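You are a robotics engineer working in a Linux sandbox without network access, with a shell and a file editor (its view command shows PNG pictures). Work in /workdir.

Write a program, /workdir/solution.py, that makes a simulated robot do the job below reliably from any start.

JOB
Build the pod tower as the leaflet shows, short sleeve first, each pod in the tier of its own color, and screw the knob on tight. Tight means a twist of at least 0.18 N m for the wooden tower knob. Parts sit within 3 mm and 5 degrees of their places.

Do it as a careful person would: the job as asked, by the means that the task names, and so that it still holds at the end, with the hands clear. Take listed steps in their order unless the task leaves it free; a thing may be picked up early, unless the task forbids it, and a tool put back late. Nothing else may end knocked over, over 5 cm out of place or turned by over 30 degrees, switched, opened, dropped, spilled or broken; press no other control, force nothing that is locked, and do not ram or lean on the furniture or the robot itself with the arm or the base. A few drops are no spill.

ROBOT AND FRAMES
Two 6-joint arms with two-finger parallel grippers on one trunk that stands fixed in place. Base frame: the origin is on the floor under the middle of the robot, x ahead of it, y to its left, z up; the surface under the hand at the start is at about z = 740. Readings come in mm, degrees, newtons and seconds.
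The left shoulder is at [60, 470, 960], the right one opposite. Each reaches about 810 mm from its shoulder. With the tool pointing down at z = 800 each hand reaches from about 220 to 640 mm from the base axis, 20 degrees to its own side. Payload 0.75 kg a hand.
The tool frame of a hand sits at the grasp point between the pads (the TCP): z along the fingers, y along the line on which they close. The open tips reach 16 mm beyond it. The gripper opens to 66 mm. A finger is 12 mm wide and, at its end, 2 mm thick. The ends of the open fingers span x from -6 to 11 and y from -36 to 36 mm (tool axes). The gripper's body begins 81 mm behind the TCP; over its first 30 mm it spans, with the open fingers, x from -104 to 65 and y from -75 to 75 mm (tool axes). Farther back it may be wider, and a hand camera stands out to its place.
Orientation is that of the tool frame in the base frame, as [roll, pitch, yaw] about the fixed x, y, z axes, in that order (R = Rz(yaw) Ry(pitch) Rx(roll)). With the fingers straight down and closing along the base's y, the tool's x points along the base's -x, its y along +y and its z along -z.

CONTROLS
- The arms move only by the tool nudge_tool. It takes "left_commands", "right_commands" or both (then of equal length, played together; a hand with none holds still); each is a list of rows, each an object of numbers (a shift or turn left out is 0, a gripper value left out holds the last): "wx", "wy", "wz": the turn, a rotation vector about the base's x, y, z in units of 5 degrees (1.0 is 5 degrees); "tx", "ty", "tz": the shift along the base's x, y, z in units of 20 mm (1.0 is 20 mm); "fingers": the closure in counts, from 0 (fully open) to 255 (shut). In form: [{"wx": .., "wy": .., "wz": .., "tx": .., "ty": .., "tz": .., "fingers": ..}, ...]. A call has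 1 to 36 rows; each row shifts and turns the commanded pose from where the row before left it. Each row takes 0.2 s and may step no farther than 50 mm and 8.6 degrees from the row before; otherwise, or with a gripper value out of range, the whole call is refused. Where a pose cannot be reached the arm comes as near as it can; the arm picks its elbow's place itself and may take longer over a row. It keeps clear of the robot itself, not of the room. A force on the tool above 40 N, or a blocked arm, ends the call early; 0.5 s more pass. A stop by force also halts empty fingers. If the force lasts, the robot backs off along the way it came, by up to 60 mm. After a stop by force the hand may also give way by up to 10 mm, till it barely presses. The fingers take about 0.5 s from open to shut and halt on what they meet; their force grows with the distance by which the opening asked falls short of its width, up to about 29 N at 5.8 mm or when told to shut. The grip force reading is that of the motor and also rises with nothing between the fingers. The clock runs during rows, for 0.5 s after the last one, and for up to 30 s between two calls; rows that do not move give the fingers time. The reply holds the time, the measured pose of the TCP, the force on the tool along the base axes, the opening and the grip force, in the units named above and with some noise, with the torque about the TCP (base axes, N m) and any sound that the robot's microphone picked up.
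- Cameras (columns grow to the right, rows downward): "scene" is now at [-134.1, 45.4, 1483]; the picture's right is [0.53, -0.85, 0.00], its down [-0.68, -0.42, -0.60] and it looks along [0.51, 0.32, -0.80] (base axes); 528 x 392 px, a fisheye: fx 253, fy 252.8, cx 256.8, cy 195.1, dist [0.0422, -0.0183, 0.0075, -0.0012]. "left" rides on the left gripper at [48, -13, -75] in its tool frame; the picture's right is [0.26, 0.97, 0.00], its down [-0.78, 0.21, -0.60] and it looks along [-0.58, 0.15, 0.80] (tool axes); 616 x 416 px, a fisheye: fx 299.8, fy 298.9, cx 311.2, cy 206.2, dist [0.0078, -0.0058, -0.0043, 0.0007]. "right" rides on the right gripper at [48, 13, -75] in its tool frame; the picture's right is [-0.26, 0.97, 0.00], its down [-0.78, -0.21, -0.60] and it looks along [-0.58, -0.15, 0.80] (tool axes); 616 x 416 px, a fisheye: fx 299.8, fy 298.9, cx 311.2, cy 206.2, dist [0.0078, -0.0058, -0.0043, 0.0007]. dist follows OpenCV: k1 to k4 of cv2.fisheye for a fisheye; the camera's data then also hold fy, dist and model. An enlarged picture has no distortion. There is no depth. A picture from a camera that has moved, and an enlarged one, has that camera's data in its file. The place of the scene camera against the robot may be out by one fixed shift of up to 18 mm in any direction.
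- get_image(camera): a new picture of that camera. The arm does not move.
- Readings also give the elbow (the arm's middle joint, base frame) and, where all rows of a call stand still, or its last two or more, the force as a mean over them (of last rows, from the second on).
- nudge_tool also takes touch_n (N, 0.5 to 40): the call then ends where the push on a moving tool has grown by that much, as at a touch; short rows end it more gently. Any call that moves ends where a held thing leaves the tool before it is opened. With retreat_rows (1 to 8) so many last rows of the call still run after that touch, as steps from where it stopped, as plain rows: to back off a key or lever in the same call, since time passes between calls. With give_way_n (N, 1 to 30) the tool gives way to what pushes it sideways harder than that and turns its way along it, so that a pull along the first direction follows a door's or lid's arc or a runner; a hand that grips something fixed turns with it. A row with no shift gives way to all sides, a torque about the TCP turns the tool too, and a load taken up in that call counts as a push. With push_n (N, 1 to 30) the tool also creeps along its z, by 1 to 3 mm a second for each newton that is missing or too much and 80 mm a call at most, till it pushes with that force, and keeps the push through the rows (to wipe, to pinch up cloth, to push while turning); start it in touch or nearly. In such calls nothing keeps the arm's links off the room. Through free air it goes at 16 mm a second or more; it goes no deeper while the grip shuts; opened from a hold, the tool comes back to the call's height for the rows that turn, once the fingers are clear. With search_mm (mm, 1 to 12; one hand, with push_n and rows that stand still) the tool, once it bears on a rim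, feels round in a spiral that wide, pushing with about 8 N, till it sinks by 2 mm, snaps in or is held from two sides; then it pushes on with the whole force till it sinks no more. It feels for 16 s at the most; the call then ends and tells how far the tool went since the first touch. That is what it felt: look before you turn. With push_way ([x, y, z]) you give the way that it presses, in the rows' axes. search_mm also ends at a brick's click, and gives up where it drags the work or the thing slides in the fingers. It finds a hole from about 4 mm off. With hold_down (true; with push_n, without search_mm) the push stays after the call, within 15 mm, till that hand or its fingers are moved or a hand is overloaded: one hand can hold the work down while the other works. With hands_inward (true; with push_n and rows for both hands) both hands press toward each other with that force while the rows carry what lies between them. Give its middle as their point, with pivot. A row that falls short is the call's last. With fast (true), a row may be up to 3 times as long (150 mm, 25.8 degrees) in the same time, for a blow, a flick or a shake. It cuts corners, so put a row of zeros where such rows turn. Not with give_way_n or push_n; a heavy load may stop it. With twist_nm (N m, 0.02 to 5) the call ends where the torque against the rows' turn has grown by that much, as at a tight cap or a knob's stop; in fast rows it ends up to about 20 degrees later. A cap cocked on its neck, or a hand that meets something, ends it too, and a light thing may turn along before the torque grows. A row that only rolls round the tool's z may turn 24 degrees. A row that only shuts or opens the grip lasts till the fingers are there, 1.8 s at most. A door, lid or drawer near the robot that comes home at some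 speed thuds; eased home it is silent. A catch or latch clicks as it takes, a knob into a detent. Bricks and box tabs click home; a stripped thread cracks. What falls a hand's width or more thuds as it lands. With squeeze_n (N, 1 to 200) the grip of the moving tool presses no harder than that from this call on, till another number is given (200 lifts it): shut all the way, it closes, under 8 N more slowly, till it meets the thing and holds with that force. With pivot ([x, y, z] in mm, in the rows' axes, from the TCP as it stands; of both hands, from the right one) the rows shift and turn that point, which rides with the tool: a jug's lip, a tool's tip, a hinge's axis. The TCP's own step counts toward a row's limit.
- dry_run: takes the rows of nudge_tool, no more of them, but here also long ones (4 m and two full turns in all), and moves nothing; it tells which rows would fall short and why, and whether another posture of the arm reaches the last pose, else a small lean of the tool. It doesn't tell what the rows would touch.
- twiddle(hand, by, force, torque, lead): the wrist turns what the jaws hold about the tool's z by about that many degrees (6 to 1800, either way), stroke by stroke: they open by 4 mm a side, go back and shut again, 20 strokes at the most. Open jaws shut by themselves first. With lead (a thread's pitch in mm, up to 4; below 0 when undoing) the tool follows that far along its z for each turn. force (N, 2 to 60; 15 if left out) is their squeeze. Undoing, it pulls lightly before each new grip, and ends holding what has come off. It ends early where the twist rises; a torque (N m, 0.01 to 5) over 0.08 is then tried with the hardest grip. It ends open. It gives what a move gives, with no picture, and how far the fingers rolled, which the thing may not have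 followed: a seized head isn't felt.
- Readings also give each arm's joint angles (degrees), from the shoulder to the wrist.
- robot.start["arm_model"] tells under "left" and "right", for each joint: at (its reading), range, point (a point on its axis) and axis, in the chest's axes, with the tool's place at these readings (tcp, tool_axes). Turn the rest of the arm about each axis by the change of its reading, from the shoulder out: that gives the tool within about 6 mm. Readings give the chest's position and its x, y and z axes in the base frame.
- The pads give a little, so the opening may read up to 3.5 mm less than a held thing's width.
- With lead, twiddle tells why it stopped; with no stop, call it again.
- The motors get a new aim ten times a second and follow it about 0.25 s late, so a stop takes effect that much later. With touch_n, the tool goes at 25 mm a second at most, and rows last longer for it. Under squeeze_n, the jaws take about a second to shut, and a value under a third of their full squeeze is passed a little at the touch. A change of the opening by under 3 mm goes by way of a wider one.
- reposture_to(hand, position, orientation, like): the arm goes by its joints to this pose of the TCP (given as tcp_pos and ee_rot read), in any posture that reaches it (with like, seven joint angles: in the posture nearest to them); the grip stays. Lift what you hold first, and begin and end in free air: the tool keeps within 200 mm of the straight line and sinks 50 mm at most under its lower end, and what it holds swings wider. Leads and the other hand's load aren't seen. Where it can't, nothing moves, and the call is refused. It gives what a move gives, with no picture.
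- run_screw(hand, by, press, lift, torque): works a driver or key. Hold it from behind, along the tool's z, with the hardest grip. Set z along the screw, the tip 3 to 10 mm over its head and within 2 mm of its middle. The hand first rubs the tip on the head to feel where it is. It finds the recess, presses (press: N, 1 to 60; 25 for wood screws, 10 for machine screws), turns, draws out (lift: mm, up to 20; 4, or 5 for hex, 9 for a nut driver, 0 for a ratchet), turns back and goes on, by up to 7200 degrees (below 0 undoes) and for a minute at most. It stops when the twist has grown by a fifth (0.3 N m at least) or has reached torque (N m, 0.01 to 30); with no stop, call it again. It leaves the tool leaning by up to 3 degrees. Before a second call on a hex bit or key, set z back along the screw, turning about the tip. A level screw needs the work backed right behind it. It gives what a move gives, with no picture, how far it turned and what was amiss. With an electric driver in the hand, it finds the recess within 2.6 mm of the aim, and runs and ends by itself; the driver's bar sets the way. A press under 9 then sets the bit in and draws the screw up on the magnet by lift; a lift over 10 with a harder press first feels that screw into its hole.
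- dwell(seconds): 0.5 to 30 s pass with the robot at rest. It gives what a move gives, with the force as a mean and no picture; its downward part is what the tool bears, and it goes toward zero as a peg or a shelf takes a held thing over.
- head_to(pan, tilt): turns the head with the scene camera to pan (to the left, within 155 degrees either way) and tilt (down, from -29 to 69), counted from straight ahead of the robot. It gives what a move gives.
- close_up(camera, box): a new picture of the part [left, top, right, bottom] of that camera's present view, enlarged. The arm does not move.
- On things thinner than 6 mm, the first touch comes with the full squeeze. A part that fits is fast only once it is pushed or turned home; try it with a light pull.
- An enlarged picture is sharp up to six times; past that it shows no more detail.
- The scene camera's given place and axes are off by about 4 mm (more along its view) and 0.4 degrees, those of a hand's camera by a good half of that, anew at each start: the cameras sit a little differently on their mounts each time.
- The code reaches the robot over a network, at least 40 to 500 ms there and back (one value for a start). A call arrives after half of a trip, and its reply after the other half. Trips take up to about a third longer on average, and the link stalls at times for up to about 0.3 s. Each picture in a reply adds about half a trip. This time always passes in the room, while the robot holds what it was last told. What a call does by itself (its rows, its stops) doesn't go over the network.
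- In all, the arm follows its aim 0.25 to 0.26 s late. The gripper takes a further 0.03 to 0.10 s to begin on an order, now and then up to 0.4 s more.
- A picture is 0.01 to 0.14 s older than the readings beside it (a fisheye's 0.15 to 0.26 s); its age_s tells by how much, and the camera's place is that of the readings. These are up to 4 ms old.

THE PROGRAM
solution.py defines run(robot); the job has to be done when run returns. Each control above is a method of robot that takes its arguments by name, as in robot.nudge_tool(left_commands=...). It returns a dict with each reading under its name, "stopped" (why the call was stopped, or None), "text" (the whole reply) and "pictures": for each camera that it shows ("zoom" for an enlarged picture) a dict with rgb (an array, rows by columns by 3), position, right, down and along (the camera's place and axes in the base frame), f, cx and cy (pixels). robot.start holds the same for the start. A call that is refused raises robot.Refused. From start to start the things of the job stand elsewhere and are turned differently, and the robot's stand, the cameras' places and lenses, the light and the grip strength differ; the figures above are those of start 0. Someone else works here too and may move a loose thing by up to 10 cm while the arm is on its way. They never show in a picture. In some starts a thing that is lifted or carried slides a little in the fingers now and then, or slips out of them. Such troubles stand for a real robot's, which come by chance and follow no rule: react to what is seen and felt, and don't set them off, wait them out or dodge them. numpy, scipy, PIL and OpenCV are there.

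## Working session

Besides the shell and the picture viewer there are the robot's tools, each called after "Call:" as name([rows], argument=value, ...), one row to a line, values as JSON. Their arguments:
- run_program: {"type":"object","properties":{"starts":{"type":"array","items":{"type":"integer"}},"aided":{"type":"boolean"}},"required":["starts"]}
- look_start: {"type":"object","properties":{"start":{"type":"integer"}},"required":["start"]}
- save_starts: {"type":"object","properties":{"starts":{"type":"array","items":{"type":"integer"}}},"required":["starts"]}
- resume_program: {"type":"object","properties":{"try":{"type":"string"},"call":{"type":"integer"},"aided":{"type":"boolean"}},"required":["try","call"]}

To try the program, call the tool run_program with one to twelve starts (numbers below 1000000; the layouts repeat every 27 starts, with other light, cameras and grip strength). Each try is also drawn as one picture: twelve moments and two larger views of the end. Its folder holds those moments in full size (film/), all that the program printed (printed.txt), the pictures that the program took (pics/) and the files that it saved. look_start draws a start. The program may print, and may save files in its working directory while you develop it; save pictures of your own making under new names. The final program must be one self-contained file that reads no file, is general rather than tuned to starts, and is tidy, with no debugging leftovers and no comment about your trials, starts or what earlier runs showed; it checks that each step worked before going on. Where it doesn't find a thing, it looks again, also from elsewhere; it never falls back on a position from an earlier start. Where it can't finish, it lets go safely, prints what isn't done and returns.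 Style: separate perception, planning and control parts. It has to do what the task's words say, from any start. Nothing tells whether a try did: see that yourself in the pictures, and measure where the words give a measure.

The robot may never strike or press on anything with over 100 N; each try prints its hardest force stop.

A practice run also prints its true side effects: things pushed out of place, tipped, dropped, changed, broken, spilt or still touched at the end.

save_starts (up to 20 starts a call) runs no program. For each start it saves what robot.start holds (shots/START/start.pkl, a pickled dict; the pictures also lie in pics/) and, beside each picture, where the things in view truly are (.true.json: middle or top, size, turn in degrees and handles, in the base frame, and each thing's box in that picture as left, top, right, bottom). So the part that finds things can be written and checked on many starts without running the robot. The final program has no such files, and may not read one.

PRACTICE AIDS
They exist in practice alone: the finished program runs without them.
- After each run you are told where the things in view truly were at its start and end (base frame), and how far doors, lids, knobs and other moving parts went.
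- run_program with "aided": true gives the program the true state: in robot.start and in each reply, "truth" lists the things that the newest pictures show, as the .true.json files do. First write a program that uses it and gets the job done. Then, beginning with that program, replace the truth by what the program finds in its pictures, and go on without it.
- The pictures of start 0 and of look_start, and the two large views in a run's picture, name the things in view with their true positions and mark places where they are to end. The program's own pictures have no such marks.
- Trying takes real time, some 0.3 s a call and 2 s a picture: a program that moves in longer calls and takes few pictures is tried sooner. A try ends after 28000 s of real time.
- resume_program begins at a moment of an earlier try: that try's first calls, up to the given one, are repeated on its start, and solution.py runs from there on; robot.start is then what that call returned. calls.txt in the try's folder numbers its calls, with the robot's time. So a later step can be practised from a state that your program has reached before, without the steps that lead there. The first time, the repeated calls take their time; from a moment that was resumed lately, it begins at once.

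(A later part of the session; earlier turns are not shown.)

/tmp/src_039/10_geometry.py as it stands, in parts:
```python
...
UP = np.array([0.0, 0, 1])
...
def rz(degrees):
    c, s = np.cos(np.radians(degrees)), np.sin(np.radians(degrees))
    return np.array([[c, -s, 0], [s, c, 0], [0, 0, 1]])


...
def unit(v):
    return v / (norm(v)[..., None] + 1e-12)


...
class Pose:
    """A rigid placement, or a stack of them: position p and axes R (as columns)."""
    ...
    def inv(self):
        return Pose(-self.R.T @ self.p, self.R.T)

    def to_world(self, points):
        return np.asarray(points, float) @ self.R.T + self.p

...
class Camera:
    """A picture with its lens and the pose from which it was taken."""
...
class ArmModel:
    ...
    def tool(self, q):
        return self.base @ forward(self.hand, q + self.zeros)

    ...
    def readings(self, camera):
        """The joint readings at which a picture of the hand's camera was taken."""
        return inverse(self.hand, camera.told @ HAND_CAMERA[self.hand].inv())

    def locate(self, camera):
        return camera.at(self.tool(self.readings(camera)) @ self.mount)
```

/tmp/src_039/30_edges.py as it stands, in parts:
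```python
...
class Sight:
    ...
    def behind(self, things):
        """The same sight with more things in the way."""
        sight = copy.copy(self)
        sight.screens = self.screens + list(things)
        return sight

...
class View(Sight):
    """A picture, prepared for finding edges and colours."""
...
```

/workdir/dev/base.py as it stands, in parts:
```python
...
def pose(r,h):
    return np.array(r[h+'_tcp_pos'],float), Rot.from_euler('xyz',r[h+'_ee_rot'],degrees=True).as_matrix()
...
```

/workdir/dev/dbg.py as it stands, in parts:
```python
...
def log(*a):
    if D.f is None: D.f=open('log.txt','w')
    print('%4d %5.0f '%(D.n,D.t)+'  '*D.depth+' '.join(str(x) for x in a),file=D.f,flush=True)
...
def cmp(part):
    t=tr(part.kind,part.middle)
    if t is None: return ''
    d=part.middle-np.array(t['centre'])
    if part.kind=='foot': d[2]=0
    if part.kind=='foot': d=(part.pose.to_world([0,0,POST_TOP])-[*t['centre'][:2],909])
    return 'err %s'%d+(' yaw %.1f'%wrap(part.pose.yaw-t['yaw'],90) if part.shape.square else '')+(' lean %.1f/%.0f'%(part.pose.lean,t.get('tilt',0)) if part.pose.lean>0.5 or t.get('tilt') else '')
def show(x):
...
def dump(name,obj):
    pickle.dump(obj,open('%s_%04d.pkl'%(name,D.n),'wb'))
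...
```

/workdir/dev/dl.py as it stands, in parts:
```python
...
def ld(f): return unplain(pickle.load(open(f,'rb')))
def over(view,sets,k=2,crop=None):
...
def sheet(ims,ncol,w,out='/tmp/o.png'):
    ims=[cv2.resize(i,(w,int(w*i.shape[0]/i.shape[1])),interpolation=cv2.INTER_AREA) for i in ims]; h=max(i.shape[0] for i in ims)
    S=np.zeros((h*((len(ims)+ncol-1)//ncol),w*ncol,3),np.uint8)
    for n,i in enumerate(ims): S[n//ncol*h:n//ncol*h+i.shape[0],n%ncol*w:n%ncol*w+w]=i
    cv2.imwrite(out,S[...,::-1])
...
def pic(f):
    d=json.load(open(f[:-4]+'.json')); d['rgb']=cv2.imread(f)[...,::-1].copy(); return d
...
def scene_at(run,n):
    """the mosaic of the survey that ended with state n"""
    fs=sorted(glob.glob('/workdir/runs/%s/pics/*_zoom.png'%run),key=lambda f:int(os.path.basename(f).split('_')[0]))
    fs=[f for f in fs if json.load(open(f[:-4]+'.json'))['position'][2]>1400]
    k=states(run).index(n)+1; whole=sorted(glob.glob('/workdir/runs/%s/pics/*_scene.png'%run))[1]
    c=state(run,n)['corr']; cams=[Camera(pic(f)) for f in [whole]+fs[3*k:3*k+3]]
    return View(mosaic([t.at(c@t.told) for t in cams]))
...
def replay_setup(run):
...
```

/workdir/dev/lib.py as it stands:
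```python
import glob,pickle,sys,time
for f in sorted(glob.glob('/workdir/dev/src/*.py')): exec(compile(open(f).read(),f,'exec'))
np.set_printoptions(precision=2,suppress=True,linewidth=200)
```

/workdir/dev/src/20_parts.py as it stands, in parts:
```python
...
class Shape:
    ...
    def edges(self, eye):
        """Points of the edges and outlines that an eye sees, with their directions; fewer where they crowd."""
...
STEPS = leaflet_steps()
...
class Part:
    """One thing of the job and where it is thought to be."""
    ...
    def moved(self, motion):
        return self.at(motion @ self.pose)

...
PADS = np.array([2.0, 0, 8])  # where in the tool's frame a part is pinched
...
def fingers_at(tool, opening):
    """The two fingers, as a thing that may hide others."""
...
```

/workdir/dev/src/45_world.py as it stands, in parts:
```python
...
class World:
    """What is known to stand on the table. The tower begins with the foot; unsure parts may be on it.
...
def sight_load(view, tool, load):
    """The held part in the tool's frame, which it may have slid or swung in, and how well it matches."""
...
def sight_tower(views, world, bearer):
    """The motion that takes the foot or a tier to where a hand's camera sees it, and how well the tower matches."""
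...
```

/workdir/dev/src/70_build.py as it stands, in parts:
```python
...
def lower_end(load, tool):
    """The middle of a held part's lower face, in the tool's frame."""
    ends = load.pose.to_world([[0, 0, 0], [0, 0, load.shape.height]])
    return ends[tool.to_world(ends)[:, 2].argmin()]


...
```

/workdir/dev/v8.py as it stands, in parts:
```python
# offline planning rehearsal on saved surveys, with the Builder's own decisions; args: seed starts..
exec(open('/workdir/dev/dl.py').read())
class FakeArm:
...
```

```bash
cd /workdir && sed -n 140,230p dev/src/20_parts.py; cat dev/src/30_edges.py
```

```text
def tier_shape(paint):
    shape = Shape(paint, 24, 82, 16.5, 19, aim=0.6, square=True).slab(TIER_HALF, 12, 0, TIER_PLATE, 64)
    shape.slab(9.4, 4, TIER_PLATE, 24, 24).loop(rounded_square(5, 0.5, 24, 20))
    for hole in HOLES:
        shape.rim(20.3, TIER_PLATE, hole, 20)
    bar = lattice(np.linspace(-54, 54, 9), (-6, 6), [TIER_PLATE])
    return shape.showing(paint, bar, bar @ rz(90))


def pod_shape(paint):
    shape = Shape(paint, 44, 23, 38.5, 46).cone(15.4, 0, 19.7, POD_BODY, upper=False).cone(22.8, POD_BODY, 22.8, 44)
    shape.showing(paint, ring(17, 44, 12), ring(22.8, 36, 10), ring(17.6, 14, 10), ring(9, 0, 6))
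    return shape.rim(11.6, 44).showing("pale", ring(8.5, 44, 10))


SHAPES = {
    "foot": Shape("dark", POST_TOP, 87, 75, 9, square=True).slab(61.8, 4, 0.7, FOOT_PLATE - 0.7, 80)
    .post(4.45, FOOT_PLATE, 138).cone(2.85, 143, 2.85, POST_TOP - 0.6, lower=False)
    .showing("dark", rounded_square(52, 4, FOOT_PLATE, 32)),
    "red tier": tier_shape("red"),
    "green tier": tier_shape("green"),
    "red pod": pod_shape("red"),
    "green pod": pod_shape("green"),
    "knob": Shape("wood", 34, 17, 23.5, 34).cone(11, 0, 11, 18, upper=False).cone(17, 18, 17, 29)
    .cone(17, 29, 12, 34, lower=False).showing("wood", ring(8, 34, 10), ring(14.5, 31.5, 10), ring(14, 18, 10)),
    "ferrule": Shape("brass", 12, 14, 6, 28, two_way=True).cone(13.3, 0, 14, 0.7, upper=False)
    .cone(14, 0.7, 14, 11.3).cone(14, 11.3, 13.3, 12, lower=False).rim(4.3, 12).rim(4.3, 0)
    .showing("brass", ring(9.5, 12, 12), ring(9.5, 0, 12)),
    "long sleeve": sleeve_shape(54),
    "short sleeve": sleeve_shape(28),
}


def leaflet_steps():
    """The leaflet's steps: a kind of part, the kind that bears it, and its seats in the bearer's frame."""
    steps, level = [], FOOT_PLATE
    for kind in ("short sleeve", "red tier", "long sleeve", "green tier", "ferrule", "knob"):
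        steps.append((kind, "foot", [Pose([0, 0, level])]))
        if kind.endswith("tier"):
            steps.append((kind.replace("tier", "pod"), kind, [Pose([*hole, TIER_PLATE - POD_BODY]) for hole in HOLES]))
        level += SHAPES[kind].height
    return steps


STEPS = leaflet_steps()
ALL_KINDS = ["foot"] + [kind for kind, _, seats in STEPS for _ in seats]


class Part:
    """One thing of the job and where it is thought to be."""

    def __init__(self, kind, pose, shape=None):
        self.kind, self.pose = kind, pose
        self.shape = shape or SHAPES[kind]

    def at(self, pose):
        return Part(self.kind, pose, self.shape)

    def moved(self, motion):
        return self.at(motion @ self.pose)

    @property
    def middle(self):
        return self.pose.to_world([0, 0, self.shape.height / 2])

    @property
    def corners(self):
        return self.pose.to_world(self.shape.corners)

    def hides(self, points, eye, margin):
        return self.shape.hides(self.pose.to_local(points), self.pose.to_local(eye), margin)


def held_endwise(load):
    """Whether a part, given in a tool's frame, has its two ends against the jaws."""
    return abs(load.pose.R[1, 2]) > 0.7


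def held_width(load):
    return load.shape.height if held_endwise(load) else load.shape.width


# Cuts through a finger: where along the tool's z, from and to along its x, from and to out from the opening.
FINGER = np.array([[16, -4, 8, 0.5, 2.5], [-40, -18, 20, 6, 20], [-52, -25, 32, 7.5, 25], [-78, -25, 34, 9, 38]])
PADS = np.array([2.0, 0, 8])  # where in the tool's frame a part is pinched
TIPS = np.array([0.5, 0, 11.5])  # and where, if the reach is short
FINGER_FRONTS = {0: np.array([-5.8, 0, 9]), 180: np.array([9.5, 0, 9])}  # for each roll, where the fingers press


def fingers_at(tool, opening):
    """The two fingers, as a thing that may hide others."""

# ======================================================================================
# Perception: laying the parts' shapes over the edges and colours in a picture
# ======================================================================================

# Range of hue and least saturation of each paint, in the plane of log(red / green), log(blue / green).
PAINTS = {"red": (-22, 25, 0.4), "green": (175, 245, 0.28), "brass": (-105, -64, 0.3), "wood": (-68, -30, 0.2),
          "steel": (80, 175, 0.0)}
GLARE = 245  # polished metal may mirror a lamp, and then shows no colour
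WHITE = np.array([0.03, -0.1], np.float32)


def sample(image, pixels):
    """The image's values at an array of pixel positions with two leading axes."""
    pixels = np.clip(pixels, -1e4, 1e4).astype(np.float32)
    return cv2.remap(image, pixels[..., 0], pixels[..., 1], cv2.INTER_LINEAR, borderMode=cv2.BORDER_REPLICATE)


def blurred(image, sigma):
    return cv2.GaussianBlur(image.astype(np.float32), (0, 0), sigma)


def disc(radius):
    return cv2.getStructuringElement(cv2.MORPH_ELLIPSE, (2 * int(radius) + 1,) * 2)


def opened(mask, radius):
    """The mask, as ones and zeros, without its specks and slivers."""
    return cv2.morphologyEx(mask.astype(np.float32), cv2.MORPH_OPEN, disc(radius))


def nudge(frame, step):
    """The motion that shifts and turns by the six values of step, in and about the frame."""
    return frame @ Pose(step[:3], turn(step[3:])) @ frame.inv()


class Sight:
    """What a camera can see past the things that are in its way."""

    def __init__(self, camera, screens=()):
        self.camera, self.screens = camera, list(screens)

    def behind(self, things):
        """The same sight with more things in the way."""
        sight = copy.copy(self)
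        sight.screens = self.screens + list(things)
        return sight

    def covered_by(self, parts, margin=0):
        """Which pixels the parts cover."""
        cover = np.zeros(self.camera.size[::-1], np.uint8)
        for part in parts:
            for solid in part.shape.solids:
                pixels = self.camera.project(part.pose.to_world(solid.corners))
                cv2.fillConvexPoly(cover, cv2.convexHull(np.clip(pixels, -1e4, 1e4).round().astype(np.int32)), 1)
        return cv2.dilate(cover, disc(margin)) > 0

    def unhidden(self, points, part, fellows=()):
        """Which of the part's points are in the picture and not behind a fellow or a screen."""
        camera, eye = self.camera, self.camera.pose.p
        seen = camera.shows(camera.project(points), 3) & (camera.pose.to_local(points)[:, 2] > 15)
        for other in [*fellows, *self.screens]:
            sizes = [np.hypot(p.shape.radius, p.shape.height / 2) / norm(p.middle - eye) for p in (part, other)]
            apart = np.radians(angle_between(part.middle - eye, other.middle - eye))
            if other is not part and seen.any() and apart < np.arcsin(np.minimum(sizes, 1)).sum():
                seen[seen] = ~other.hides(points[seen], eye, -0.4 if other in fellows else 0.6)
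        return seen

    def edges(self, parts):
        """Visible edge points of the parts, their pixels, the normals there and the pixels per mm."""
        camera, eye = self.camera, self.camera.pose.p
        found = []
        for part in parts:
            points, tangents = part.shape.edges(part.pose.to_local(eye))
            points, tangents = part.pose.to_world(points), tangents @ part.pose.R.T
            found.append(np.c_[points, tangents][self.unhidden(points, part, parts)])
        points, tangents = np.split(np.concatenate(found), 2, axis=1)
        pixels = camera.project(points)
        normals = unit(camera.project(points + 0.2 * tangents) - pixels) @ [[0, 1], [-1, 0]]
        across = unit(np.cross(tangents, points - eye))
        scale = abs(((camera.project(points + 0.2 * across) - pixels) * normals).sum(1)) / 0.2
        return points, pixels, normals, scale

    def share_in_sight(self, part):
        """The share of the part's edges that nothing else hides."""
        points = part.pose.to_world(part.shape.edges(part.pose.to_local(self.camera.pose.p))[0])
        return self.unhidden(points, part).mean()


class View(Sight):
    """A picture, prepared for finding edges and colours."""

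    def __init__(self, camera, screens=()):
        super().__init__(camera, screens)
        self.image = blurred(np.log(camera.rgb + np.float32(20)), 0.8)
        smooth = np.log(blurred(camera.rgb, 1.2) + 4)
        self.tint = smooth[..., ::2] - smooth[..., 1:2] - WHITE
        self.light = smooth.mean(2)
        self._maps = {}

    def paint(self, name):
        """Where the picture shows that paint."""
        if name not in self._maps:
            hue, saturation = np.degrees(np.arctan2(self.tint[..., 1], self.tint[..., 0])), norm(self.tint)
            light = self.light - np.percentile(self.light[::4, ::4], 60)
            low, high, least = PAINTS.get(name, (0, 0, 0))
            plain = {"dark": light < -0.35, "pale": (light > -0.35) & (saturation < 0.3),
                     "steel": (light < 0.25) & (saturation < 0.15), "brass": self.camera.rgb[..., 0] > GLARE,
                     "speck": cv2.morphologyEx(light, cv2.MORPH_BLACKHAT, np.ones((25, 25))) > 0.3,
                     "glint": cv2.morphologyEx(light, cv2.MORPH_TOPHAT, np.ones((25, 25))) > 0.3}
            shows = ((hue - low) % 360 < high - low) & (saturation > least) | plain.get(name, False)
            self._maps[name] = shows.astype(np.float32)
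        return self._maps[name]

    def differs(self, earlier):
        """Where the picture has changed since an earlier one of the same camera."""
        return norm(blurred(self.image - earlier.image, 1.5)) > 0.2

    def nearest_edges(self, pixels, normals, reach):
        """Offset along each normal of the likeliest edge within reach pixels, and its clearness, 0 to 1."""
        steps = np.linspace(-1, 1, 25)
        lines = pixels[:, None] + (reach[:, None] * steps)[..., None] * normals[:, None]
        along = (normals @ [[0, 1], [-1, 0]])[:, None]
        rise = sum(sample(self.image, lines + k * along + normals[:, None])
                   - sample(self.image, lines + k * along - normals[:, None]) for k in (-1.5, 0, 1.5)) / 3
        strength = norm(rise)
        peak = (strength[:, 1:-1] >= strength[:, :-2]) & (strength[:, 1:-1] >= strength[:, 2:])
        merit = peak * np.sqrt(strength[:, 1:-1]) * np.exp(-steps[1:-1] ** 2)
        rows, best = np.arange(len(pixels)), merit.argmax(1) + 1
        low, top, high = (strength[rows, best + k] for k in (-1, 0, 1))
        fine = np.clip(0.5 * (high - low) / (2 * top - low - high + 1e-9), -0.5, 0.5)
        offset = (steps[best] + fine / 12) * reach
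        agreement, grain = self._grain((pixels + offset[:, None] * normals)[None], normals, 1.0)
        aligned = np.clip(4 * agreement[0] / (grain[0] + 1e-6) - 2, 0, 1)
        return offset, peak.any(1) * aligned * np.clip((top - 0.02) / 0.06, 0, 1)

    def _grain(self, pixels, normals, blur):
        """How strongly the picture is edged across each normal, and in whatever direction."""
        blur = 1.4 ** max(round(np.log(blur) / np.log(1.4)), -2)
        if blur not in self._maps:
            gx, gy = (cv2.Sobel(self.image, -1, 1 - k, k) / 4 for k in (0, 1))
            tensor = np.stack([(gx * gx - gy * gy).sum(2), 2 * (gx * gy).sum(2)], -1)
            self._maps[blur] = blurred(tensor / np.sqrt(norm(tensor) + 1e-6)[..., None], blur) * (1 + blur / 2)
        doubled = np.stack([normals[..., 0] ** 2 - normals[..., 1] ** 2, 2 * normals[..., 0] * normals[..., 1]], -1)
        tensor = sample(self._maps[blur], pixels)
        return np.maximum((tensor * doubled).sum(-1), 0), norm(tensor)

    def painted(self, part, shifts=np.zeros((1, 3))):
        """The share of the part's paints that shows where it should, after each of the shifts.

        The ends of a lying part may be in deep shade, so only its main paint counts.
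        """
        share, eye = np.ones(len(shifts)), self.camera.pose.p
        for paint in [part.shape.paint] if 30 < part.pose.lean < 150 else part.shape.spots:
            points = part.pose.to_world(part.shape.spots[paint])
            points = points[self.unhidden(points, part) & ~part.hides(points + 3 * unit(eye - points), eye, 0.5)]
            if len(points) > 3:
                share *= sample(self.paint(paint), self.camera.project(points + shifts[:, None])).mean(1)
        return share

    def merits(self, parts, shifts, blur):
        """How well the parts match the picture after each of the shifts; blur is in mm."""
        points, _, normals, scale = self.edges(parts)
        if len(points) < 20:
            return np.zeros(len(shifts))
        edged = (self._grain(self.camera.project(points + some[:, None]), normals, blur * np.median(scale))[0]
                 for some in np.array_split(shifts, len(shifts) // 200 + 1))
        sums = np.concatenate([(values / (values + 0.12)).sum(1) for values in edged])
        return sums / (len(points) + 10) * (0.4 + 0.6 * self.painted(parts[-1], shifts))


def best_motion(views, parts, turns, shifts, blur):
    """The one of the turns, followed by one of the shifts, that matches the parts best with the pictures."""
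    merits = np.array([sum(view.merits([part.moved(motion) for part in parts], shifts, blur) for view in views)
                       for motion in turns])
    row, column = np.unravel_index(merits.argmax(), merits.shape)
    return turns[row].shifted(shifts[column])


def fit(views, parts, frame, spread, reaches=(3.0, 2.0, 1.2, 0.8)):
    """The motion, of about that spread in the frame, that lays the parts on the pictures' edges.

    Also gives the share of the visible edge points that were found.
    """
    step, spread = np.zeros(6), np.asarray(spread, float)
    for reach in reaches:
        motion, rows = nudge(frame, step), []
        probes = [nudge(frame, step + 0.01 * e) @ motion.inv() for e in np.eye(6)]
        for view in views:
            points, pixels, normals, scale = view.edges([part.moved(motion) for part in parts])
            if len(points):
                offset, clear = view.nearest_edges(pixels, normals, reach * scale + 1.5)
                slopes = [((view.camera.project(p.to_world(points)) - pixels) * normals).sum(1) / 0.01 for p in probes]
                rows.append(np.c_[np.stack([offset, *slopes], 1) / (0.15 * scale + 0.3)[:, None], clear])
        if sum(map(len, rows)) < 12:
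            return Pose(), 0.0
        rows, change = np.concatenate(rows), np.zeros(6)
        offset, slopes, clear = rows[:, 0], rows[:, 1:7], rows[:, 7]
        for width in (3 * reach, 2 * reach, 1.5 * reach, 1.5 * reach):
            weight = clear / (1 + ((offset - slopes @ change) / width) ** 2) ** 2 / 2.5 ** 2
            change = np.linalg.solve(slopes.T @ (slopes * weight[:, None]) + np.diag(spread ** -2),
                                     slopes.T @ (weight * offset) - step / spread ** 2)
        step = step + change
    return nudge(frame, step), float(np.mean(clear * (abs(offset - slopes @ change) < 2.5)))
```

```bash
cd /workdir && cat > /tmp/r205.py <<'EOF'
exec(open('/workdir/dev/dl.py').read())
run='040_start205'
models,corr,ms,shots,cams=replay_setup(run)
pickle.dump(({h:m.__dict__ for h,m in models.items()},corr.p,corr.R),open('/tmp/m205.pkl','wb'))
for h,m in models.items(): print(h,{k:v for k,v in m.__dict__.items() if isinstance(v,np.ndarray)})
EOF
time python /tmp/r205.py; cat dev/src/40_calib.py | head -90; grep -n "class ArmModel" -A60 dev/src/10_geometry.py
```

```text
left {'zeros': array([-1.3, -0.3, -0.4,  4.2, -1.5, -1.3])}
right {'zeros': array([ 0.5,  0.1, -0.3, -2. ,  0.1, -1.2])}

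# ======================================================================================
# Perception: learning the errors of the arms and cameras from the pods' lids
# ======================================================================================

POD_TOP = np.array([0, 0, SHAPES["red pod"].height])


class Calibration:
    """Adjusts both arm models, the scene camera and the pods' places until all sightings agree."""

    SCENE_SPREAD = np.array([11, 11, 11, 0.4, 0.4, 0.4])

    def __init__(self, scene, pods):
        self.scene, self.kinds = scene, [pod.kind for pod in pods]
        self.lids = np.array([pod.pose.to_world(POD_TOP) for pod in pods])
        self.sightings = []
        self.spread = np.r_[ArmModel.SPREAD, ArmModel.SPREAD, self.SCENE_SPREAD, np.full(2 * len(pods), 50.0)]
        self.values = np.zeros(len(self.spread))

    def unpack(self, values):
        """The arm models, the motion that corrects the scene camera, and the lids' places."""
        left, right, scene, lids = np.split(values, np.cumsum([len(ArmModel.SPREAD)] * 2 + [6]))
        return ({"left": ArmModel("left", left), "right": ArmModel("right", right)},
                nudge(Pose(self.scene.pose.p), scene), self.lids + lids.reshape(-1, 2) @ np.eye(2, 3))

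    def misses(self, values):
        """By how much each lid is seen away from where it should be, in units of the expected noise."""
        models, correction, lids = self.unpack(values)
        misses = [(self.scene.at(correction @ self.scene.pose).project(lids) - self.scene.project(self.lids)) / 0.4]
        for hand, q, camera, numbers, pixels in self.sightings:
            misses.append((camera.at(models[hand].tool(q) @ models[hand].mount).project(lids[numbers]) - pixels) / 0.6)
        return np.concatenate(misses)

    def add(self, hand, camera, pods):
        """Takes in the pods that a hand's camera has seen; tells whether they could be told apart."""
        models, _, lids = self.unpack(self.values)
        seen = np.array([pod.pose.to_world(POD_TOP) for pod in pods]).reshape(-1, 3)
        numbers, chosen = self._pair(seen, [pod.kind for pod in pods], lids)
        if len(numbers) < 3:
            return False
        self.sightings.append((hand, models[hand].readings(camera), camera, numbers, camera.project(seen[chosen])))
        self.values = least_squares(self._residuals, self.values, x_scale=self.spread, max_nfev=12).x
        return True

    def _residuals(self, values):
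        misses = self.misses(values)
        soft = 1 + (norm(misses)[:, None] / 3) ** 2
        return np.r_[(misses / soft ** 0.25).ravel(), values / self.spread]

    def _pair(self, seen, kinds, lids):
        """Matches the seen lids with the known ones, allowing for a common shift and turn."""
        alike = np.array([[a == b for b in kinds] for a in self.kinds]).reshape(len(lids), -1)
        best, pairs = -np.inf, ([], [])
        for (known, new), yaw in itertools.product(np.argwhere(alike), range(-9, 10, 3)):
            shift = norm(lids[known] - seen[new])
            distances = norm(lids[:, None] - ((seen - seen[new]) @ rz(yaw).T + lids[known])) + 1000 * ~alike
            rows, columns = linear_sum_assignment(np.minimum(distances, 30))
            worth = (30 - np.minimum(distances[rows, columns], 30)).sum() - 0.2 * shift
            if shift < 90 and worth > best:
                close = distances[rows, columns] < 30
                best, pairs = worth, (rows[close], columns[close])
        return pairs
209:class ArmModel:
210-    """Where a hand and its camera truly are, given the joint readings."""
211-
212-    # Spread of the joints' zeros, the base's shift and lean, the camera's shift and turn.
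213-    SPREAD = np.array([2, 1, 1, 4, 3, 4] + [5, 5, 4] + [0.4, 0.4] + [3, 3, 3] + [0.3, 0.3, 0.3])
214-
215-    def __init__(self, hand, errors=None):
216-        errors = np.zeros(len(self.SPREAD)) if errors is None else np.asarray(errors, float)
217-        self.hand = hand
218-        self.zeros = errors[:6]
219-        lean = turn([errors[9], errors[10], 0])
220-        self.base = Pose(SHOULDER[hand] + errors[6:9] - lean @ SHOULDER[hand], lean)
221-        mount = HAND_CAMERA[hand]
222-        self.mount = Pose(mount.p + errors[11:14], turn(errors[14:17]) @ mount.R)
223-
224-    def tool(self, q):
225-        return self.base @ forward(self.hand, q + self.zeros)
226-
227-    def joints(self, tool):
228-        return inverse(self.hand, self.base.inv() @ tool) - self.zeros
229-
230-    def readings(self, camera):
231-        """The joint readings at which a picture of the hand's camera was taken."""
232-        return inverse(self.hand, camera.told @ HAND_CAMERA[self.hand].inv())
233-
234-    def locate(self, camera):
235-        return camera.at(self.tool(self.readings(camera)) @ self.mount)
236-
real	0m14.333s
user	0m17.656s
sys	0m0.290s
```

```bash
cd /workdir && cat > /tmp/r205b.py <<'EOF'
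exec(open('/workdir/dev/dl.py').read())
md,cp,cR=pickle.load(open('/tmp/m205.pkl','rb')) if False else (None,None,None)
run='040_start205'
models,corr,ms,shots,cams=replay_setup(run)
r='/workdir/runs/%s/pics/'%run
foot=Part('foot',Pose([387,83,740],rz(5)))
tower=[foot]; lv={}
for kind,bearer,seats in STEPS[:-2]:
    b=[p for p in tower if p.kind==bearer][0]
    tower+=[Part(kind,b.pose@s) for s in seats]
w=World(None,None,None,tower,[])
ims=[]
for hand,ns in (('right',(444,446,448)),('right',(456,458,460)),('right',(477,479,481)),('left',(515,517,519))):
    m=models[hand]; views=[]; tools=[]
    for n in ns:
        c=Camera(pic(r+'%d_zoom.png'%n))
        # the enlarged picture's axes
        q=m.readings(c); tools.append(m.tool(q)); views.append(View(m.locate(c),[fingers_at(tools[-1],26.5)]))
    t=tools[-1]; load=Part('ferrule',Pose(t.to_world(PADS)-6*UP)).moved(t.inv())
    load,s=sight_load(views[-1],t,load); load,s=sight_load(views[-1],t,load)
    vs=[v.behind([load.moved(t)]) for v,t in zip(views,tools)]
    mo,s2=sight_tower(vs,w,foot); w2=World(None,None,None,[p.moved(mo) for p in tower],[]); mo2,s2=sight_tower(vs,w2,w2.foot); mo=mo2@mo
    print(hand,ns,'load',load.middle,'lean %.1f'%load.moved(t).pose.lean,'%.2f'%s,'tip',mo.to_world(w.tip),'lean %.1f'%(mo@foot.pose).lean,'%.2f'%s2,'hole',t.to_world(lower_end(load,t)))
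    for v,v2,t in zip(views,vs,tools):
        ims.append(over(v2,[([p.moved(mo) for p in tower],(255,0,255))],1))
        px=v.edges([load.moved(t)])[1]
        for u in px: cv2.circle(ims[-1],tuple((u*16).astype(int).tolist()),18,(0,255,255),-1,cv2.LINE_AA,4)
sheet(ims[:3]+ims[6:9],3,560)
EOF
time python /tmp/r205b.py
```

```text
right (444, 446, 448) load [ 4.8 -0.  12.9] lean 0.3 0.87 tip [393.6  80.2 910.3] lean 0.3 0.74 hole [392.   83.4 929.7]
right (456, 458, 460) load [ 4.8 -0.1 12.7] lean 0.2 0.87 tip [392.9  77.6 911.7] lean 0.5 0.66 hole [388.1  83.4 923.5]
right (477, 479, 481) load [ 5.1  0.  12.3] lean 0.3 0.91 tip [393.2  79.9 910.1] lean 0.4 0.78 hole [392.2  79.4 923.6]
left (515, 517, 519) load [ 1.6  0.4 11. ] lean 0.8 0.92 tip [392.1  78.7 910.4] lean 0.7 0.76 hole [392.3  77.8 925.6]
real	0m20.687s
user	0m24.062s
sys	0m0.257s
```

View /tmp/o.png

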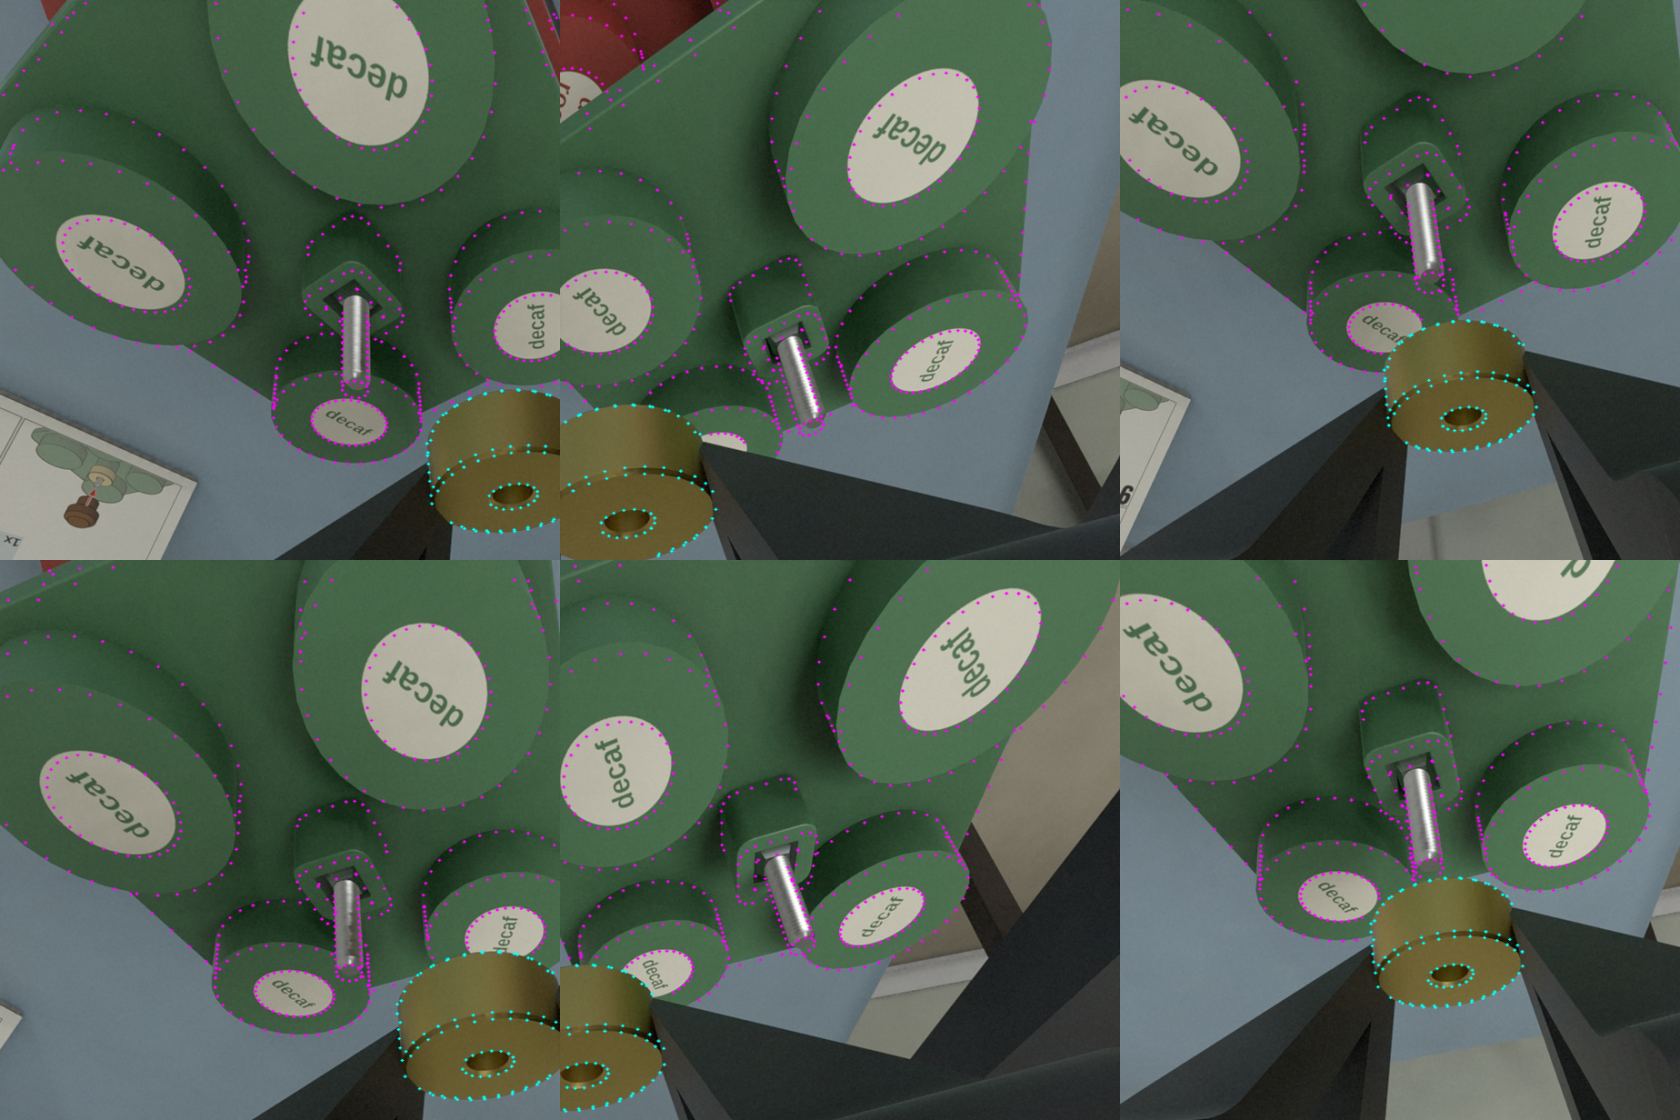

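```bash
cd /workdir && cat > /tmp/tab.py <<'EOF'
exec(open('/workdir/dev/dl.py').read())
import re,sys
kind=sys.argv[1]
vec=lambda s:np.array(s.split(),float)
for f in sorted(sum([glob.glob('/workdir/runs/%s_*/log.txt'%p) for p in sys.argv[2:]],[])):
    L=open(f).read().split('\n'); d=os.path.dirname(f); cur=None
    for i,l in enumerate(L):
        m=re.search(r'pick T\((.*?)@.*tilt(\d+)',l)
        if m: cur=m.group(1); tilt=m.group(2)
        m=re.search(r'place Pl\((\w+) (post|thread)',l)
        if m and cur==kind:
            blk=[]
            for x in L[i+1:]:
                if re.search(r'place Pl|survey|turn_knob',x): break
                blk.append(x)
            sl=[x for x in blk if 'sight_load' in x]; st=[x for x in blk if 'sight_tower' in x]
            if not(sl and st) or 'err' not in sl[0] or 'err' not in st[0]: continue
            a,r,tr_=ld(d+'/load_%04d.pkl'%int(sl[0].split()[0])); cam=a[0].camera.pose; ld_=r[0].moved(a[1])
            ray=unit(ld_.middle-cam.p); fw=unit(ray*[1,1,0]); side=np.cross(UP,fw)
            e=vec(re.search(r'err \[(.*?)\]',sl[0]).group(1))-vec(re.search(r'err \[(.*?)\]',st[0]).group(1))
            g=[x for x in blk if 'glide' in x]; lo=[x for x in blk if 'lower' in x]
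            gm=vec(re.search(r'miss \[(.*?)\]',g[0]).group(1)) if g else np.zeros(3)
            lm=vec(re.search(r'miss \[(.*?)\]',lo[-1]).group(1)) if lo else np.zeros(3)
            sb=[x.split('SETBACK')[1][:30] for x in blk if 'SETBACK' in x]
            print(d[-12:-9],d[-3:],m.group(1)[0],'t'+tilt,'ray%3.0f'%np.degrees(np.arccos(-ray[2])),'est-true fw %4.1f side %4.1f z %4.1f'%(e@fw,e@side,e[2]),'| glide %4.1f %4.1f'%(gm@fw,gm@side),'| low %4.1f %4.1f %4.1f'%(lm@fw,lm@side,lm[2]),*sb)
EOF
python /tmp/tab.py ferrule 036 037 038 039; python /tmp/tab.py knob 036 037 038 039
```

```text
036 122 r t0 ray 27 est-true fw  0.9 side -0.3 z -3.2 | glide -0.1 -0.3 | low  0.9  0.5  3.0
036 126 r t30 ray 56 est-true fw  0.5 side  0.6 z -1.5 | glide  0.4  0.0 | low  0.6  0.4  1.0
036 127 l t30 ray 55 est-true fw  1.1 side -0.7 z -2.2 | glide -0.2 -0.5 | low  0.4 -0.6 -0.0
036 128 r t30 ray 56 est-true fw  0.6 side -0.4 z -2.0 | glide -0.7 -0.0 | low  0.6  0.0  3.6
036 129 r t0 ray 29 est-true fw  1.0 side  0.3 z -3.2 | glide  0.4 -0.3 | low -0.1  0.4 -1.5
036 130 l t30 ray 56 est-true fw  1.3 side -1.1 z -1.2 | glide  0.1 -0.5 | low  0.7 -0.4  5.2
037 131 r t20 ray 47 est-true fw  2.3 side -0.1 z -2.8 | glide  0.6 -0.1 | low  0.6 -0.2  1.8
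037 132 r t0 ray 28 est-true fw  1.8 side  0.1 z -4.3 | glide  0.1  0.4 | low  0.4  0.3  1.7
037 133 l t0 ray 28 est-true fw -0.7 side -0.5 z -0.3 | glide  0.0  0.0 | low  0.0  0.0  0.0  could not seat the ferrule as  the ferrule slipped out of th
037 133 l t0 ray 29 est-true fw  0.3 side -0.5 z -1.3 | glide  0.0  0.0 | low  0.0  0.0  0.0  could not seat the ferrule as  the ferrule slipped out of th
037 134 l t0 ray 29 est-true fw  0.6 side -0.5 z -1.7 | glide  0.4  0.6 | low  0.4 -0.4  1.0
037 135 r t30 ray 56 est-true fw  0.7 side -0.1 z -0.6 | glide -0.3 -0.4 | low  0.8 -0.2  3.4
037 136 r t20 ray 43 est-true fw  1.9 side -0.4 z -1.8 | glide -0.3 -0.3 | low  1.6 -0.4 -1.0
038 137 r t30 ray 56 est-true fw  1.3 side -0.4 z -1.1 | glide  0.5  0.1 | low  3.2  0.5  4.9  could not get the ferrule ove
038 137 r t30 ray 57 est-true fw  3.2 side -0.9 z -1.9 | glide  0.3  0.2 | low  1.5 -0.4  4.5
038 138 l t0 ray 28 est-true fw  1.6 side  0.1 z -1.5 | glide -0.5  0.4 | low  0.4  0.3  1.5
038 139 r t40 ray 66 est-true fw  2.6 side -0.9 z -1.1 | glide  0.4  0.6 | low  1.6 -0.2  5.1
038 140 r t30 ray 55 est-true fw  5.3 side  0.7 z -5.1 | glide -0.4  0.5 | low  0.8 -0.2  4.0  could not get the ferrule ove
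038 140 r t30 ray 57 est-true fw  2.1 side -0.4 z -3.4 | glide -0.2 -0.1 | low  1.2 -0.4  2.4
038 141 l t20 ray 46 est-true fw  1.4 side  0.2 z -2.6 | glide -0.0  0.4 | low  0.7 -0.6  0.3
038 142 l t10 ray 37 est-true fw  1.6 side  0.7 z -3.1 | glide -0.3 -0.3 | low  1.2  0.0  0.7
039 143 r t20 ray 43 est-true fw  0.9 side -0.2 z -0.2 | glide -0.0  0.5 | low -0.9 -0.1  4.2
039 144 r t20 ray 47 est-true fw  1.0 side  0.4 z -0.5 | glide -0.7 -0.5 | low  1.2  0.6  0.5
039 146 r t30 ray 90 est-true fw -1.8 side -2.1 z -0.4 | glide -0.1 -0.3 | low  0.4 -1.1  6.8  could not get the ferrule ove
039 146 r t30 ray 56 est-true fw -0.5 side  0.2 z -0.4 | glide -0.6  0.2 | low -0.1  0.3  1.4
039 147 l t30 ray 57 est-true fw -0.1 side -0.2 z -1.2 | glide  0.1 -0.4 | low -1.0  0.7 -1.1
039 148 l t30 ray 55 est-true fw  0.6 side -0.2 z -1.6 | glide -0.1 -0.1 | low  1.0  0.0  0.8
036 122 r t0 ray 26 est-true fw  0.0 side -0.9 z -1.5 | glide -0.1  0.1 | low  0.3  0.5  0.5
036 126 l t0 ray 27 est-true fw  0.9 side -0.8 z -1.0 | glide -0.1 -0.1 | low -2.0 -0.3  4.1
036 127 l t0 ray 28 est-true fw -0.1 side  0.8 z -1.0 | glide -0.1  0.3 | low -0.2  0.0  0.2
036 128 l t0 ray 29 est-true fw -0.7 side -0.1 z -0.2 | glide  0.0  0.2 | low -1.1 -0.2  3.7
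036 129 r t0 ray 29 est-true fw -0.2 side -0.2 z -1.1 | glide  0.0 -0.2 | low -0.2  0.3  2.8
036 130 r t0 ray 28 est-true fw  0.7 side  0.0 z -0.9 | glide -0.1 -0.4 | low -0.9 -0.6  2.9
037 131 l t0 ray 28 est-true fw -0.3 side -0.1 z -0.3 | glide -0.3  0.0 | low -0.0  0.4  2.0
037 132 r t0 ray 29 est-true fw  0.8 side  0.7 z -0.3 | glide  0.7  0.1 | low -1.1 -0.7  2.8  could not catch the thread wi
037 132 r t0 ray 28 est-true fw  0.9 side  0.3 z -1.4 | glide  0.1  0.5 | low -0.2 -0.2  1.1
037 134 l t0 ray 28 est-true fw -0.2 side  0.9 z -0.6 | glide  0.2  0.6 | low -0.4 -0.4  0.9
037 135 l t0 ray 30 est-true fw -0.1 side -0.4 z -0.8 | glide  0.0  0.2 | low  0.6  0.0 -0.4
037 136 r t0 ray 25 est-true fw  0.1 side -0.2 z -0.8 | glide  0.2 -0.1 | low  0.6  0.0  1.0
038 137 l t0 ray 27 est-true fw -0.0 side  0.8 z -1.5 | glide  0.2  0.3 | low -0.3  0.3  1.8
038 138 l t0 ray 27 est-true fw  0.5 side -0.1 z -1.0 | glide  0.0  0.0 | low -1.4 -0.5  3.3  could not catch the thread wi
038 138 l t0 ray 25 est-true fw  0.5 side -0.5 z -1.7 | glide  0.4 -0.7 | low  0.5  0.5  0.1
038 139 l t0 ray 27 est-true fw -0.3 side -1.1 z -1.3 | glide  0.5  0.4 | low -1.0 -1.2  2.4  could not catch the thread wi
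038 139 l t0 ray 27 est-true fw -0.1 side -0.7 z -1.8 | glide -0.5 -0.3 | low -0.1 -0.1  1.8
038 140 l t0 ray 26 est-true fw -0.2 side -1.1 z -1.9 | glide -0.3 -0.1 | low -0.4  0.1  2.1
038 141 l t0 ray 28 est-true fw  1.2 side -0.2 z -1.9 | glide  0.2 -0.1 | low  0.1  0.6  1.8
038 142 l t0 ray 28 est-true fw  0.8 side -1.1 z -2.3 | glide  0.3 -0.0 | low -0.1 -0.3  0.7
039 143 l t0 ray 30 est-true fw -0.3 side  0.0 z -0.4 | glide -0.5 -0.4 | low  0.1  0.8  0.5
039 144 l t0 ray 29 est-true fw  0.7 side -0.1 z -1.4 | glide -0.2 -0.3 | low  0.1 -0.1 -0.3
039 146 l t0 ray 28 est-true fw  0.4 side  0.3 z -1.0 | glide  0.4  0.1 | low  0.4  0.0  1.1
039 147 r t0 ray 29 est-true fw  0.7 side  0.6 z -1.4 | glide  0.1  0.2 | low -0.2 -0.3  1.8
039 148 l t0 ray 27 est-true fw  0.4 side -0.2 z -0.3 | glide -0.5 -0.1 | low -1.4  0.4  2.0
```

```bash
cd /workdir && for k in "short sleeve" "long sleeve" "red tier" "green tier"; do echo "== $k"; python /tmp/tab.py "$k" 037 038 039 | cut -c5-140; done
```

```text
== short sleeve
131 l t40 ray 69 est-true fw  0.5 side -0.3 z  0.7 | glide  0.5 -0.7 | low -0.0  0.6 -0.5
132 l t40 ray 68 est-true fw  2.1 side  0.3 z  0.0 | glide -0.3  0.7 | low  1.6 -0.6  4.4
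133 l t40 ray 69 est-true fw  1.3 side -0.3 z  0.3 | glide  0.7  0.6 | low  0.2  0.2 78.1  the short sleeve slipped out 
134 l t30 ray 58 est-true fw  2.0 side -0.7 z  0.1 | glide  0.3  0.6 | low  1.6 -0.0  0.3
135 l t40 ray 70 est-true fw -0.0 side -0.4 z  0.9 | glide -0.2 -0.1 | low  1.4 -1.0 -1.5
136 l t40 ray 69 est-true fw  0.8 side  0.0 z  0.0 | glide  0.5 -0.2 | low  0.5 -0.2  3.2
137 r t40 ray 69 est-true fw -0.5 side -0.8 z  1.9 | glide -1.4  0.5 | low -0.8 -0.0 -3.7
138 l t30 ray 59 est-true fw  1.4 side -0.3 z  0.5 | glide  0.1 -0.7 | low  0.7 -0.4 -0.5
139 r t40 ray 68 est-true fw  1.3 side -0.1 z  0.4 | glide  0.3 -0.2 | low  1.3  0.1 -0.3
140 l t40 ray 67 est-true fw  1.2 side -0.4 z  0.3 | glide  0.2 -0.4 | low  0.9  0.0  0.2
141 l t25 ray 54 est-true fw  0.3 side -0.2 z  0.6 | glide -0.3 -0.2 | low  0.8  0.5  0.1
142 r t40 ray 71 est-true fw  0.1 side  0.2 z  1.0 | glide  0.4  0.9 | low  0.2  1.8 -2.2
143 l t30 ray 60 est-true fw  0.8 side -0.5 z  0.3 | glide -0.6 -0.8 | low  1.2  0.5  1.5
144 l t40 ray 70 est-true fw -0.6 side -0.0 z  0.6 | glide  0.4  1.1 | low  0.9 -0.7  0.9
145 r t30 ray 59 est-true fw  1.7 side  0.6 z -0.1 | glide -0.7 -0.1 | low  0.7 -0.1  4.8
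146 l t25 ray 95 est-true fw  2.4 side -0.3 z  1.7 | glide  0.8  0.7 | low  3.6 -0.5  4.6
147 l t35 ray 64 est-true fw  1.4 side -0.7 z  0.4 | glide -0.5  1.0 | low  1.4 -0.2 -1.1
148 l t40 ray 69 est-true fw  1.7 side -0.5 z  0.4 | glide -0.0  0.8 | low  1.1  0.5 -1.0
== long sleeve
131 l t0 ray 26 est-true fw -0.6 side  0.2 z -0.5 | glide -0.9  0.3 | low  0.4  0.3  0.9
132 r t30 ray 52 est-true fw -0.2 side -0.3 z -2.1 | glide  0.3  0.3 | low  0.4  0.1 -2.2
133 l t0 ray 26 est-true fw  0.2 side  0.8 z -0.6 | glide  0.6 -0.7 | low  0.1 -0.1  0.8
134 l t30 ray 52 est-true fw  2.5 side -0.2 z -2.9 | glide -0.2  0.5 | low -0.1  0.7  0.2
135 l t0 ray 27 est-true fw  0.3 side -0.2 z -1.6 | glide -0.2  0.1 | low  0.8 -0.6  0.8
136 r t10 ray 33 est-true fw  0.9 side -0.7 z -1.7 | glide  0.3 -0.5 | low  0.4  0.1  1.2
137 l t0 ray 26 est-true fw  0.9 side -0.4 z -2.1 | glide -0.7  0.4 | low  0.8  0.1  1.8
138 r t30 ray 52 est-true fw  0.4 side -0.6 z -1.6 | glide  0.1  0.2 | low -0.4 -0.5  3.7
139 l t10 ray 33 est-true fw  0.2 side -0.3 z -1.8 | glide  0.1  0.3 | low -0.1 -0.5  1.5
140 r t30 ray 52 est-true fw  1.7 side -0.3 z -3.0 | glide -0.5  0.1 | low  1.7  0.2  5.2
141 l t0 ray 26 est-true fw -0.3 side -0.0 z -2.5 | glide  0.9  0.3 | low -0.5 -0.3  1.7
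142 l t10 ray 34 est-true fw  1.0 side  0.7 z -1.5 | glide  0.1 -1.0 | low -1.2 -0.4  2.9
143 l t0 ray 27 est-true fw -0.5 side -0.1 z -0.8 | glide -0.4  0.1 | low -0.3  1.0  0.8
144 r t20 ray 45 est-true fw  1.2 side  0.3 z  0.1 | glide -0.3 -0.1 | low  0.8 -0.2  2.6
145 l t0 ray 24 est-true fw  0.1 side  0.6 z -1.4 | glide  0.4 -0.6 | low -0.3  0.7  1.3
146 l t27 ray 84 est-true fw  1.4 side -0.5 z -0.1 | glide -0.1  1.3 | low  0.2 -0.3  1.6
147 l t30 ray 81 est-true fw  1.8 side -0.7 z -1.0 | glide  0.2  0.2 | low  1.4 -0.6  2.2
148 r t30 ray 51 est-true fw  1.5 side  0.2 z -0.2 | glide -0.1 -1.1 | low -0.1  0.4  1.9
== red tier
131 l t40 ray 66 est-true fw -0.4 side -0.1 z  1.6 | glide -0.7  0.3 | low  0.4 -0.5 -0.8
132 l t40 ray 64 est-true fw  1.3 side -0.8 z  1.3 | glide -0.5 -0.0 | low  1.2 -0.3  4.7
133 l t40 ray 63 est-true fw  0.1 side  0.1 z  1.6 | glide -0.1 -0.1 | low -0.5 -0.1 -0.8
134 l t10 ray 36 est-true fw -0.8 side  0.3 z  0.9 | glide -0.0 -0.2 | low  0.6  0.6  1.0
135 l t20 ray 45 est-true fw  0.6 side -2.2 z  2.1 | glide -0.2 -0.3 | low  1.0 -1.1  1.1
136 r t40 ray 62 est-true fw  0.8 side  0.1 z  1.4 | glide -0.1  0.1 | low  0.6  0.8  0.8
137 l t40 ray 65 est-true fw -0.8 side -0.6 z  0.3 | glide -0.0  0.7 | low -0.4  0.8  4.3
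138 l t0 ray 28 est-true fw  0.4 side -0.7 z  1.3 | glide -0.3 -0.5 | low  0.4  0.7 -2.9
139 l t20 ray 45 est-true fw  0.6 side -0.7 z  1.3 | glide -0.0  0.2 | low  0.2 -1.1 -1.6
140 l t0 ray 27 est-true fw  0.1 side -0.1 z  1.2 | glide -0.4  0.6 | low -0.7 -0.1 -5.0
141 l t40 ray 65 est-true fw  0.7 side -0.6 z  2.0 | glide  0.2  0.0 | low -0.4 -0.3 -0.0
142 l t0 ray 28 est-true fw -0.7 side  0.1 z  1.0 | glide  0.2 -0.3 | low -0.2  0.6 -1.4
143 l t20 ray 47 est-true fw -0.2 side  0.7 z  2.2 | glide  0.3  0.2 | low -0.2  0.0  0.7
144 l t20 ray 48 est-true fw -0.7 side  0.0 z  1.8 | glide  0.5  0.2 | low -1.0 -0.4 -0.1
145 l t30 ray 54 est-true fw  0.0 side  0.5 z  0.2 | glide -0.4  0.0 | low  0.2  1.0  0.7
146 l t10 ray 37 est-true fw -0.3 side -0.7 z  1.4 | glide  0.1  0.2 | low -1.5 -0.3 -1.4
147 l t30 ray 57 est-true fw  1.6 side  0.7 z  0.0 | glide  0.0  0.2 | low  0.1  1.0  1.2
148 l t40 ray 65 est-true fw -0.1 side -0.7 z  2.1 | glide  0.0  0.4 | low  0.5 -1.0  1.4
== green tier
131 l t0 ray 28 est-true fw  0.1 side -0.9 z  0.3 | glide -0.1 -0.3 | low -0.9 -0.2  3.2
132 r t30 ray 55 est-true fw -0.1 side  0.1 z  0.0 | glide -0.3  0.4 | low  0.3  0.1  0.0
133 l t10 ray 35 est-true fw -0.6 side -0.8 z  0.3 | glide  0.3 -0.3 | low -0.8  0.0 -0.1
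134 r t30 ray 57 est-true fw -1.6 side  0.7 z -0.4 | glide -0.4  0.2 | low -0.2  1.1  2.6
135 r t30 ray 55 est-true fw  1.5 side -4.3 z -1.2 | glide  0.1  0.1 | low  2.0  0.3  7.2  could not get the green tier 
135 r t30 ray 50 est-true fw -0.3 side -0.2 z  0.5 | glide -0.1 -0.1 | low  0.2  0.4  4.0
136 r t0 ray 27 est-true fw -0.2 side -0.2 z -1.2 | glide  0.0  0.1 | low  0.2 -0.6 -0.2
137 r t30 ray 52 est-true fw -1.1 side -0.0 z  1.7 | glide -0.2 -0.6 | low -1.1  0.9  1.1
138 r t30 ray 54 est-true fw  0.6 side  0.5 z -1.2 | glide  0.2 -0.5 | low -0.5  0.2  3.1
139 r t40 ray 65 est-true fw -0.6 side  0.0 z -1.3 | glide -0.1  0.1 | low  0.2 -0.1  4.4
140 r t30 ray 55 est-true fw -0.4 side -0.6 z  0.8 | glide  0.2  0.0 | low  0.5 -0.1  2.5
141 l t45 ray 70 est-true fw -0.6 side  0.2 z  0.8 | glide  0.5 -0.0 | low -0.5  0.4  0.4
142 r t10 ray 37 est-true fw -0.5 side -0.9 z  1.4 | glide -0.1  0.1 | low  0.3  0.4  1.0
143 l t3 ray 34 est-true fw -0.8 side  0.0 z  0.5 | glide  0.6 -0.3 | low  1.2 -0.5  2.7
144 r t20 ray 47 est-true fw -0.7 side  0.3 z -0.5 | glide -0.7 -0.0 | low -1.1 -0.2 -0.6
145 r t30 ray 55 est-true fw -1.8 side -1.5 z  2.0 | glide  0.3  0.4 | low -0.9 -1.1  4.0
146 r t30 ray 55 est-true fw  0.4 side -0.5 z -2.5 | glide  0.0  0.0 | low  0.0  0.1  3.1
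147 r t0 ray 28 est-true fw -0.8 side  1.8 z -0.6 | glide  0.6  0.1 | low  0.7  1.6  2.9
148 r t40 ray 65 est-true fw -1.1 side -1.5 z  1.5 | glide  0.1 -0.1 | low -0.7  0.4  2.5
```

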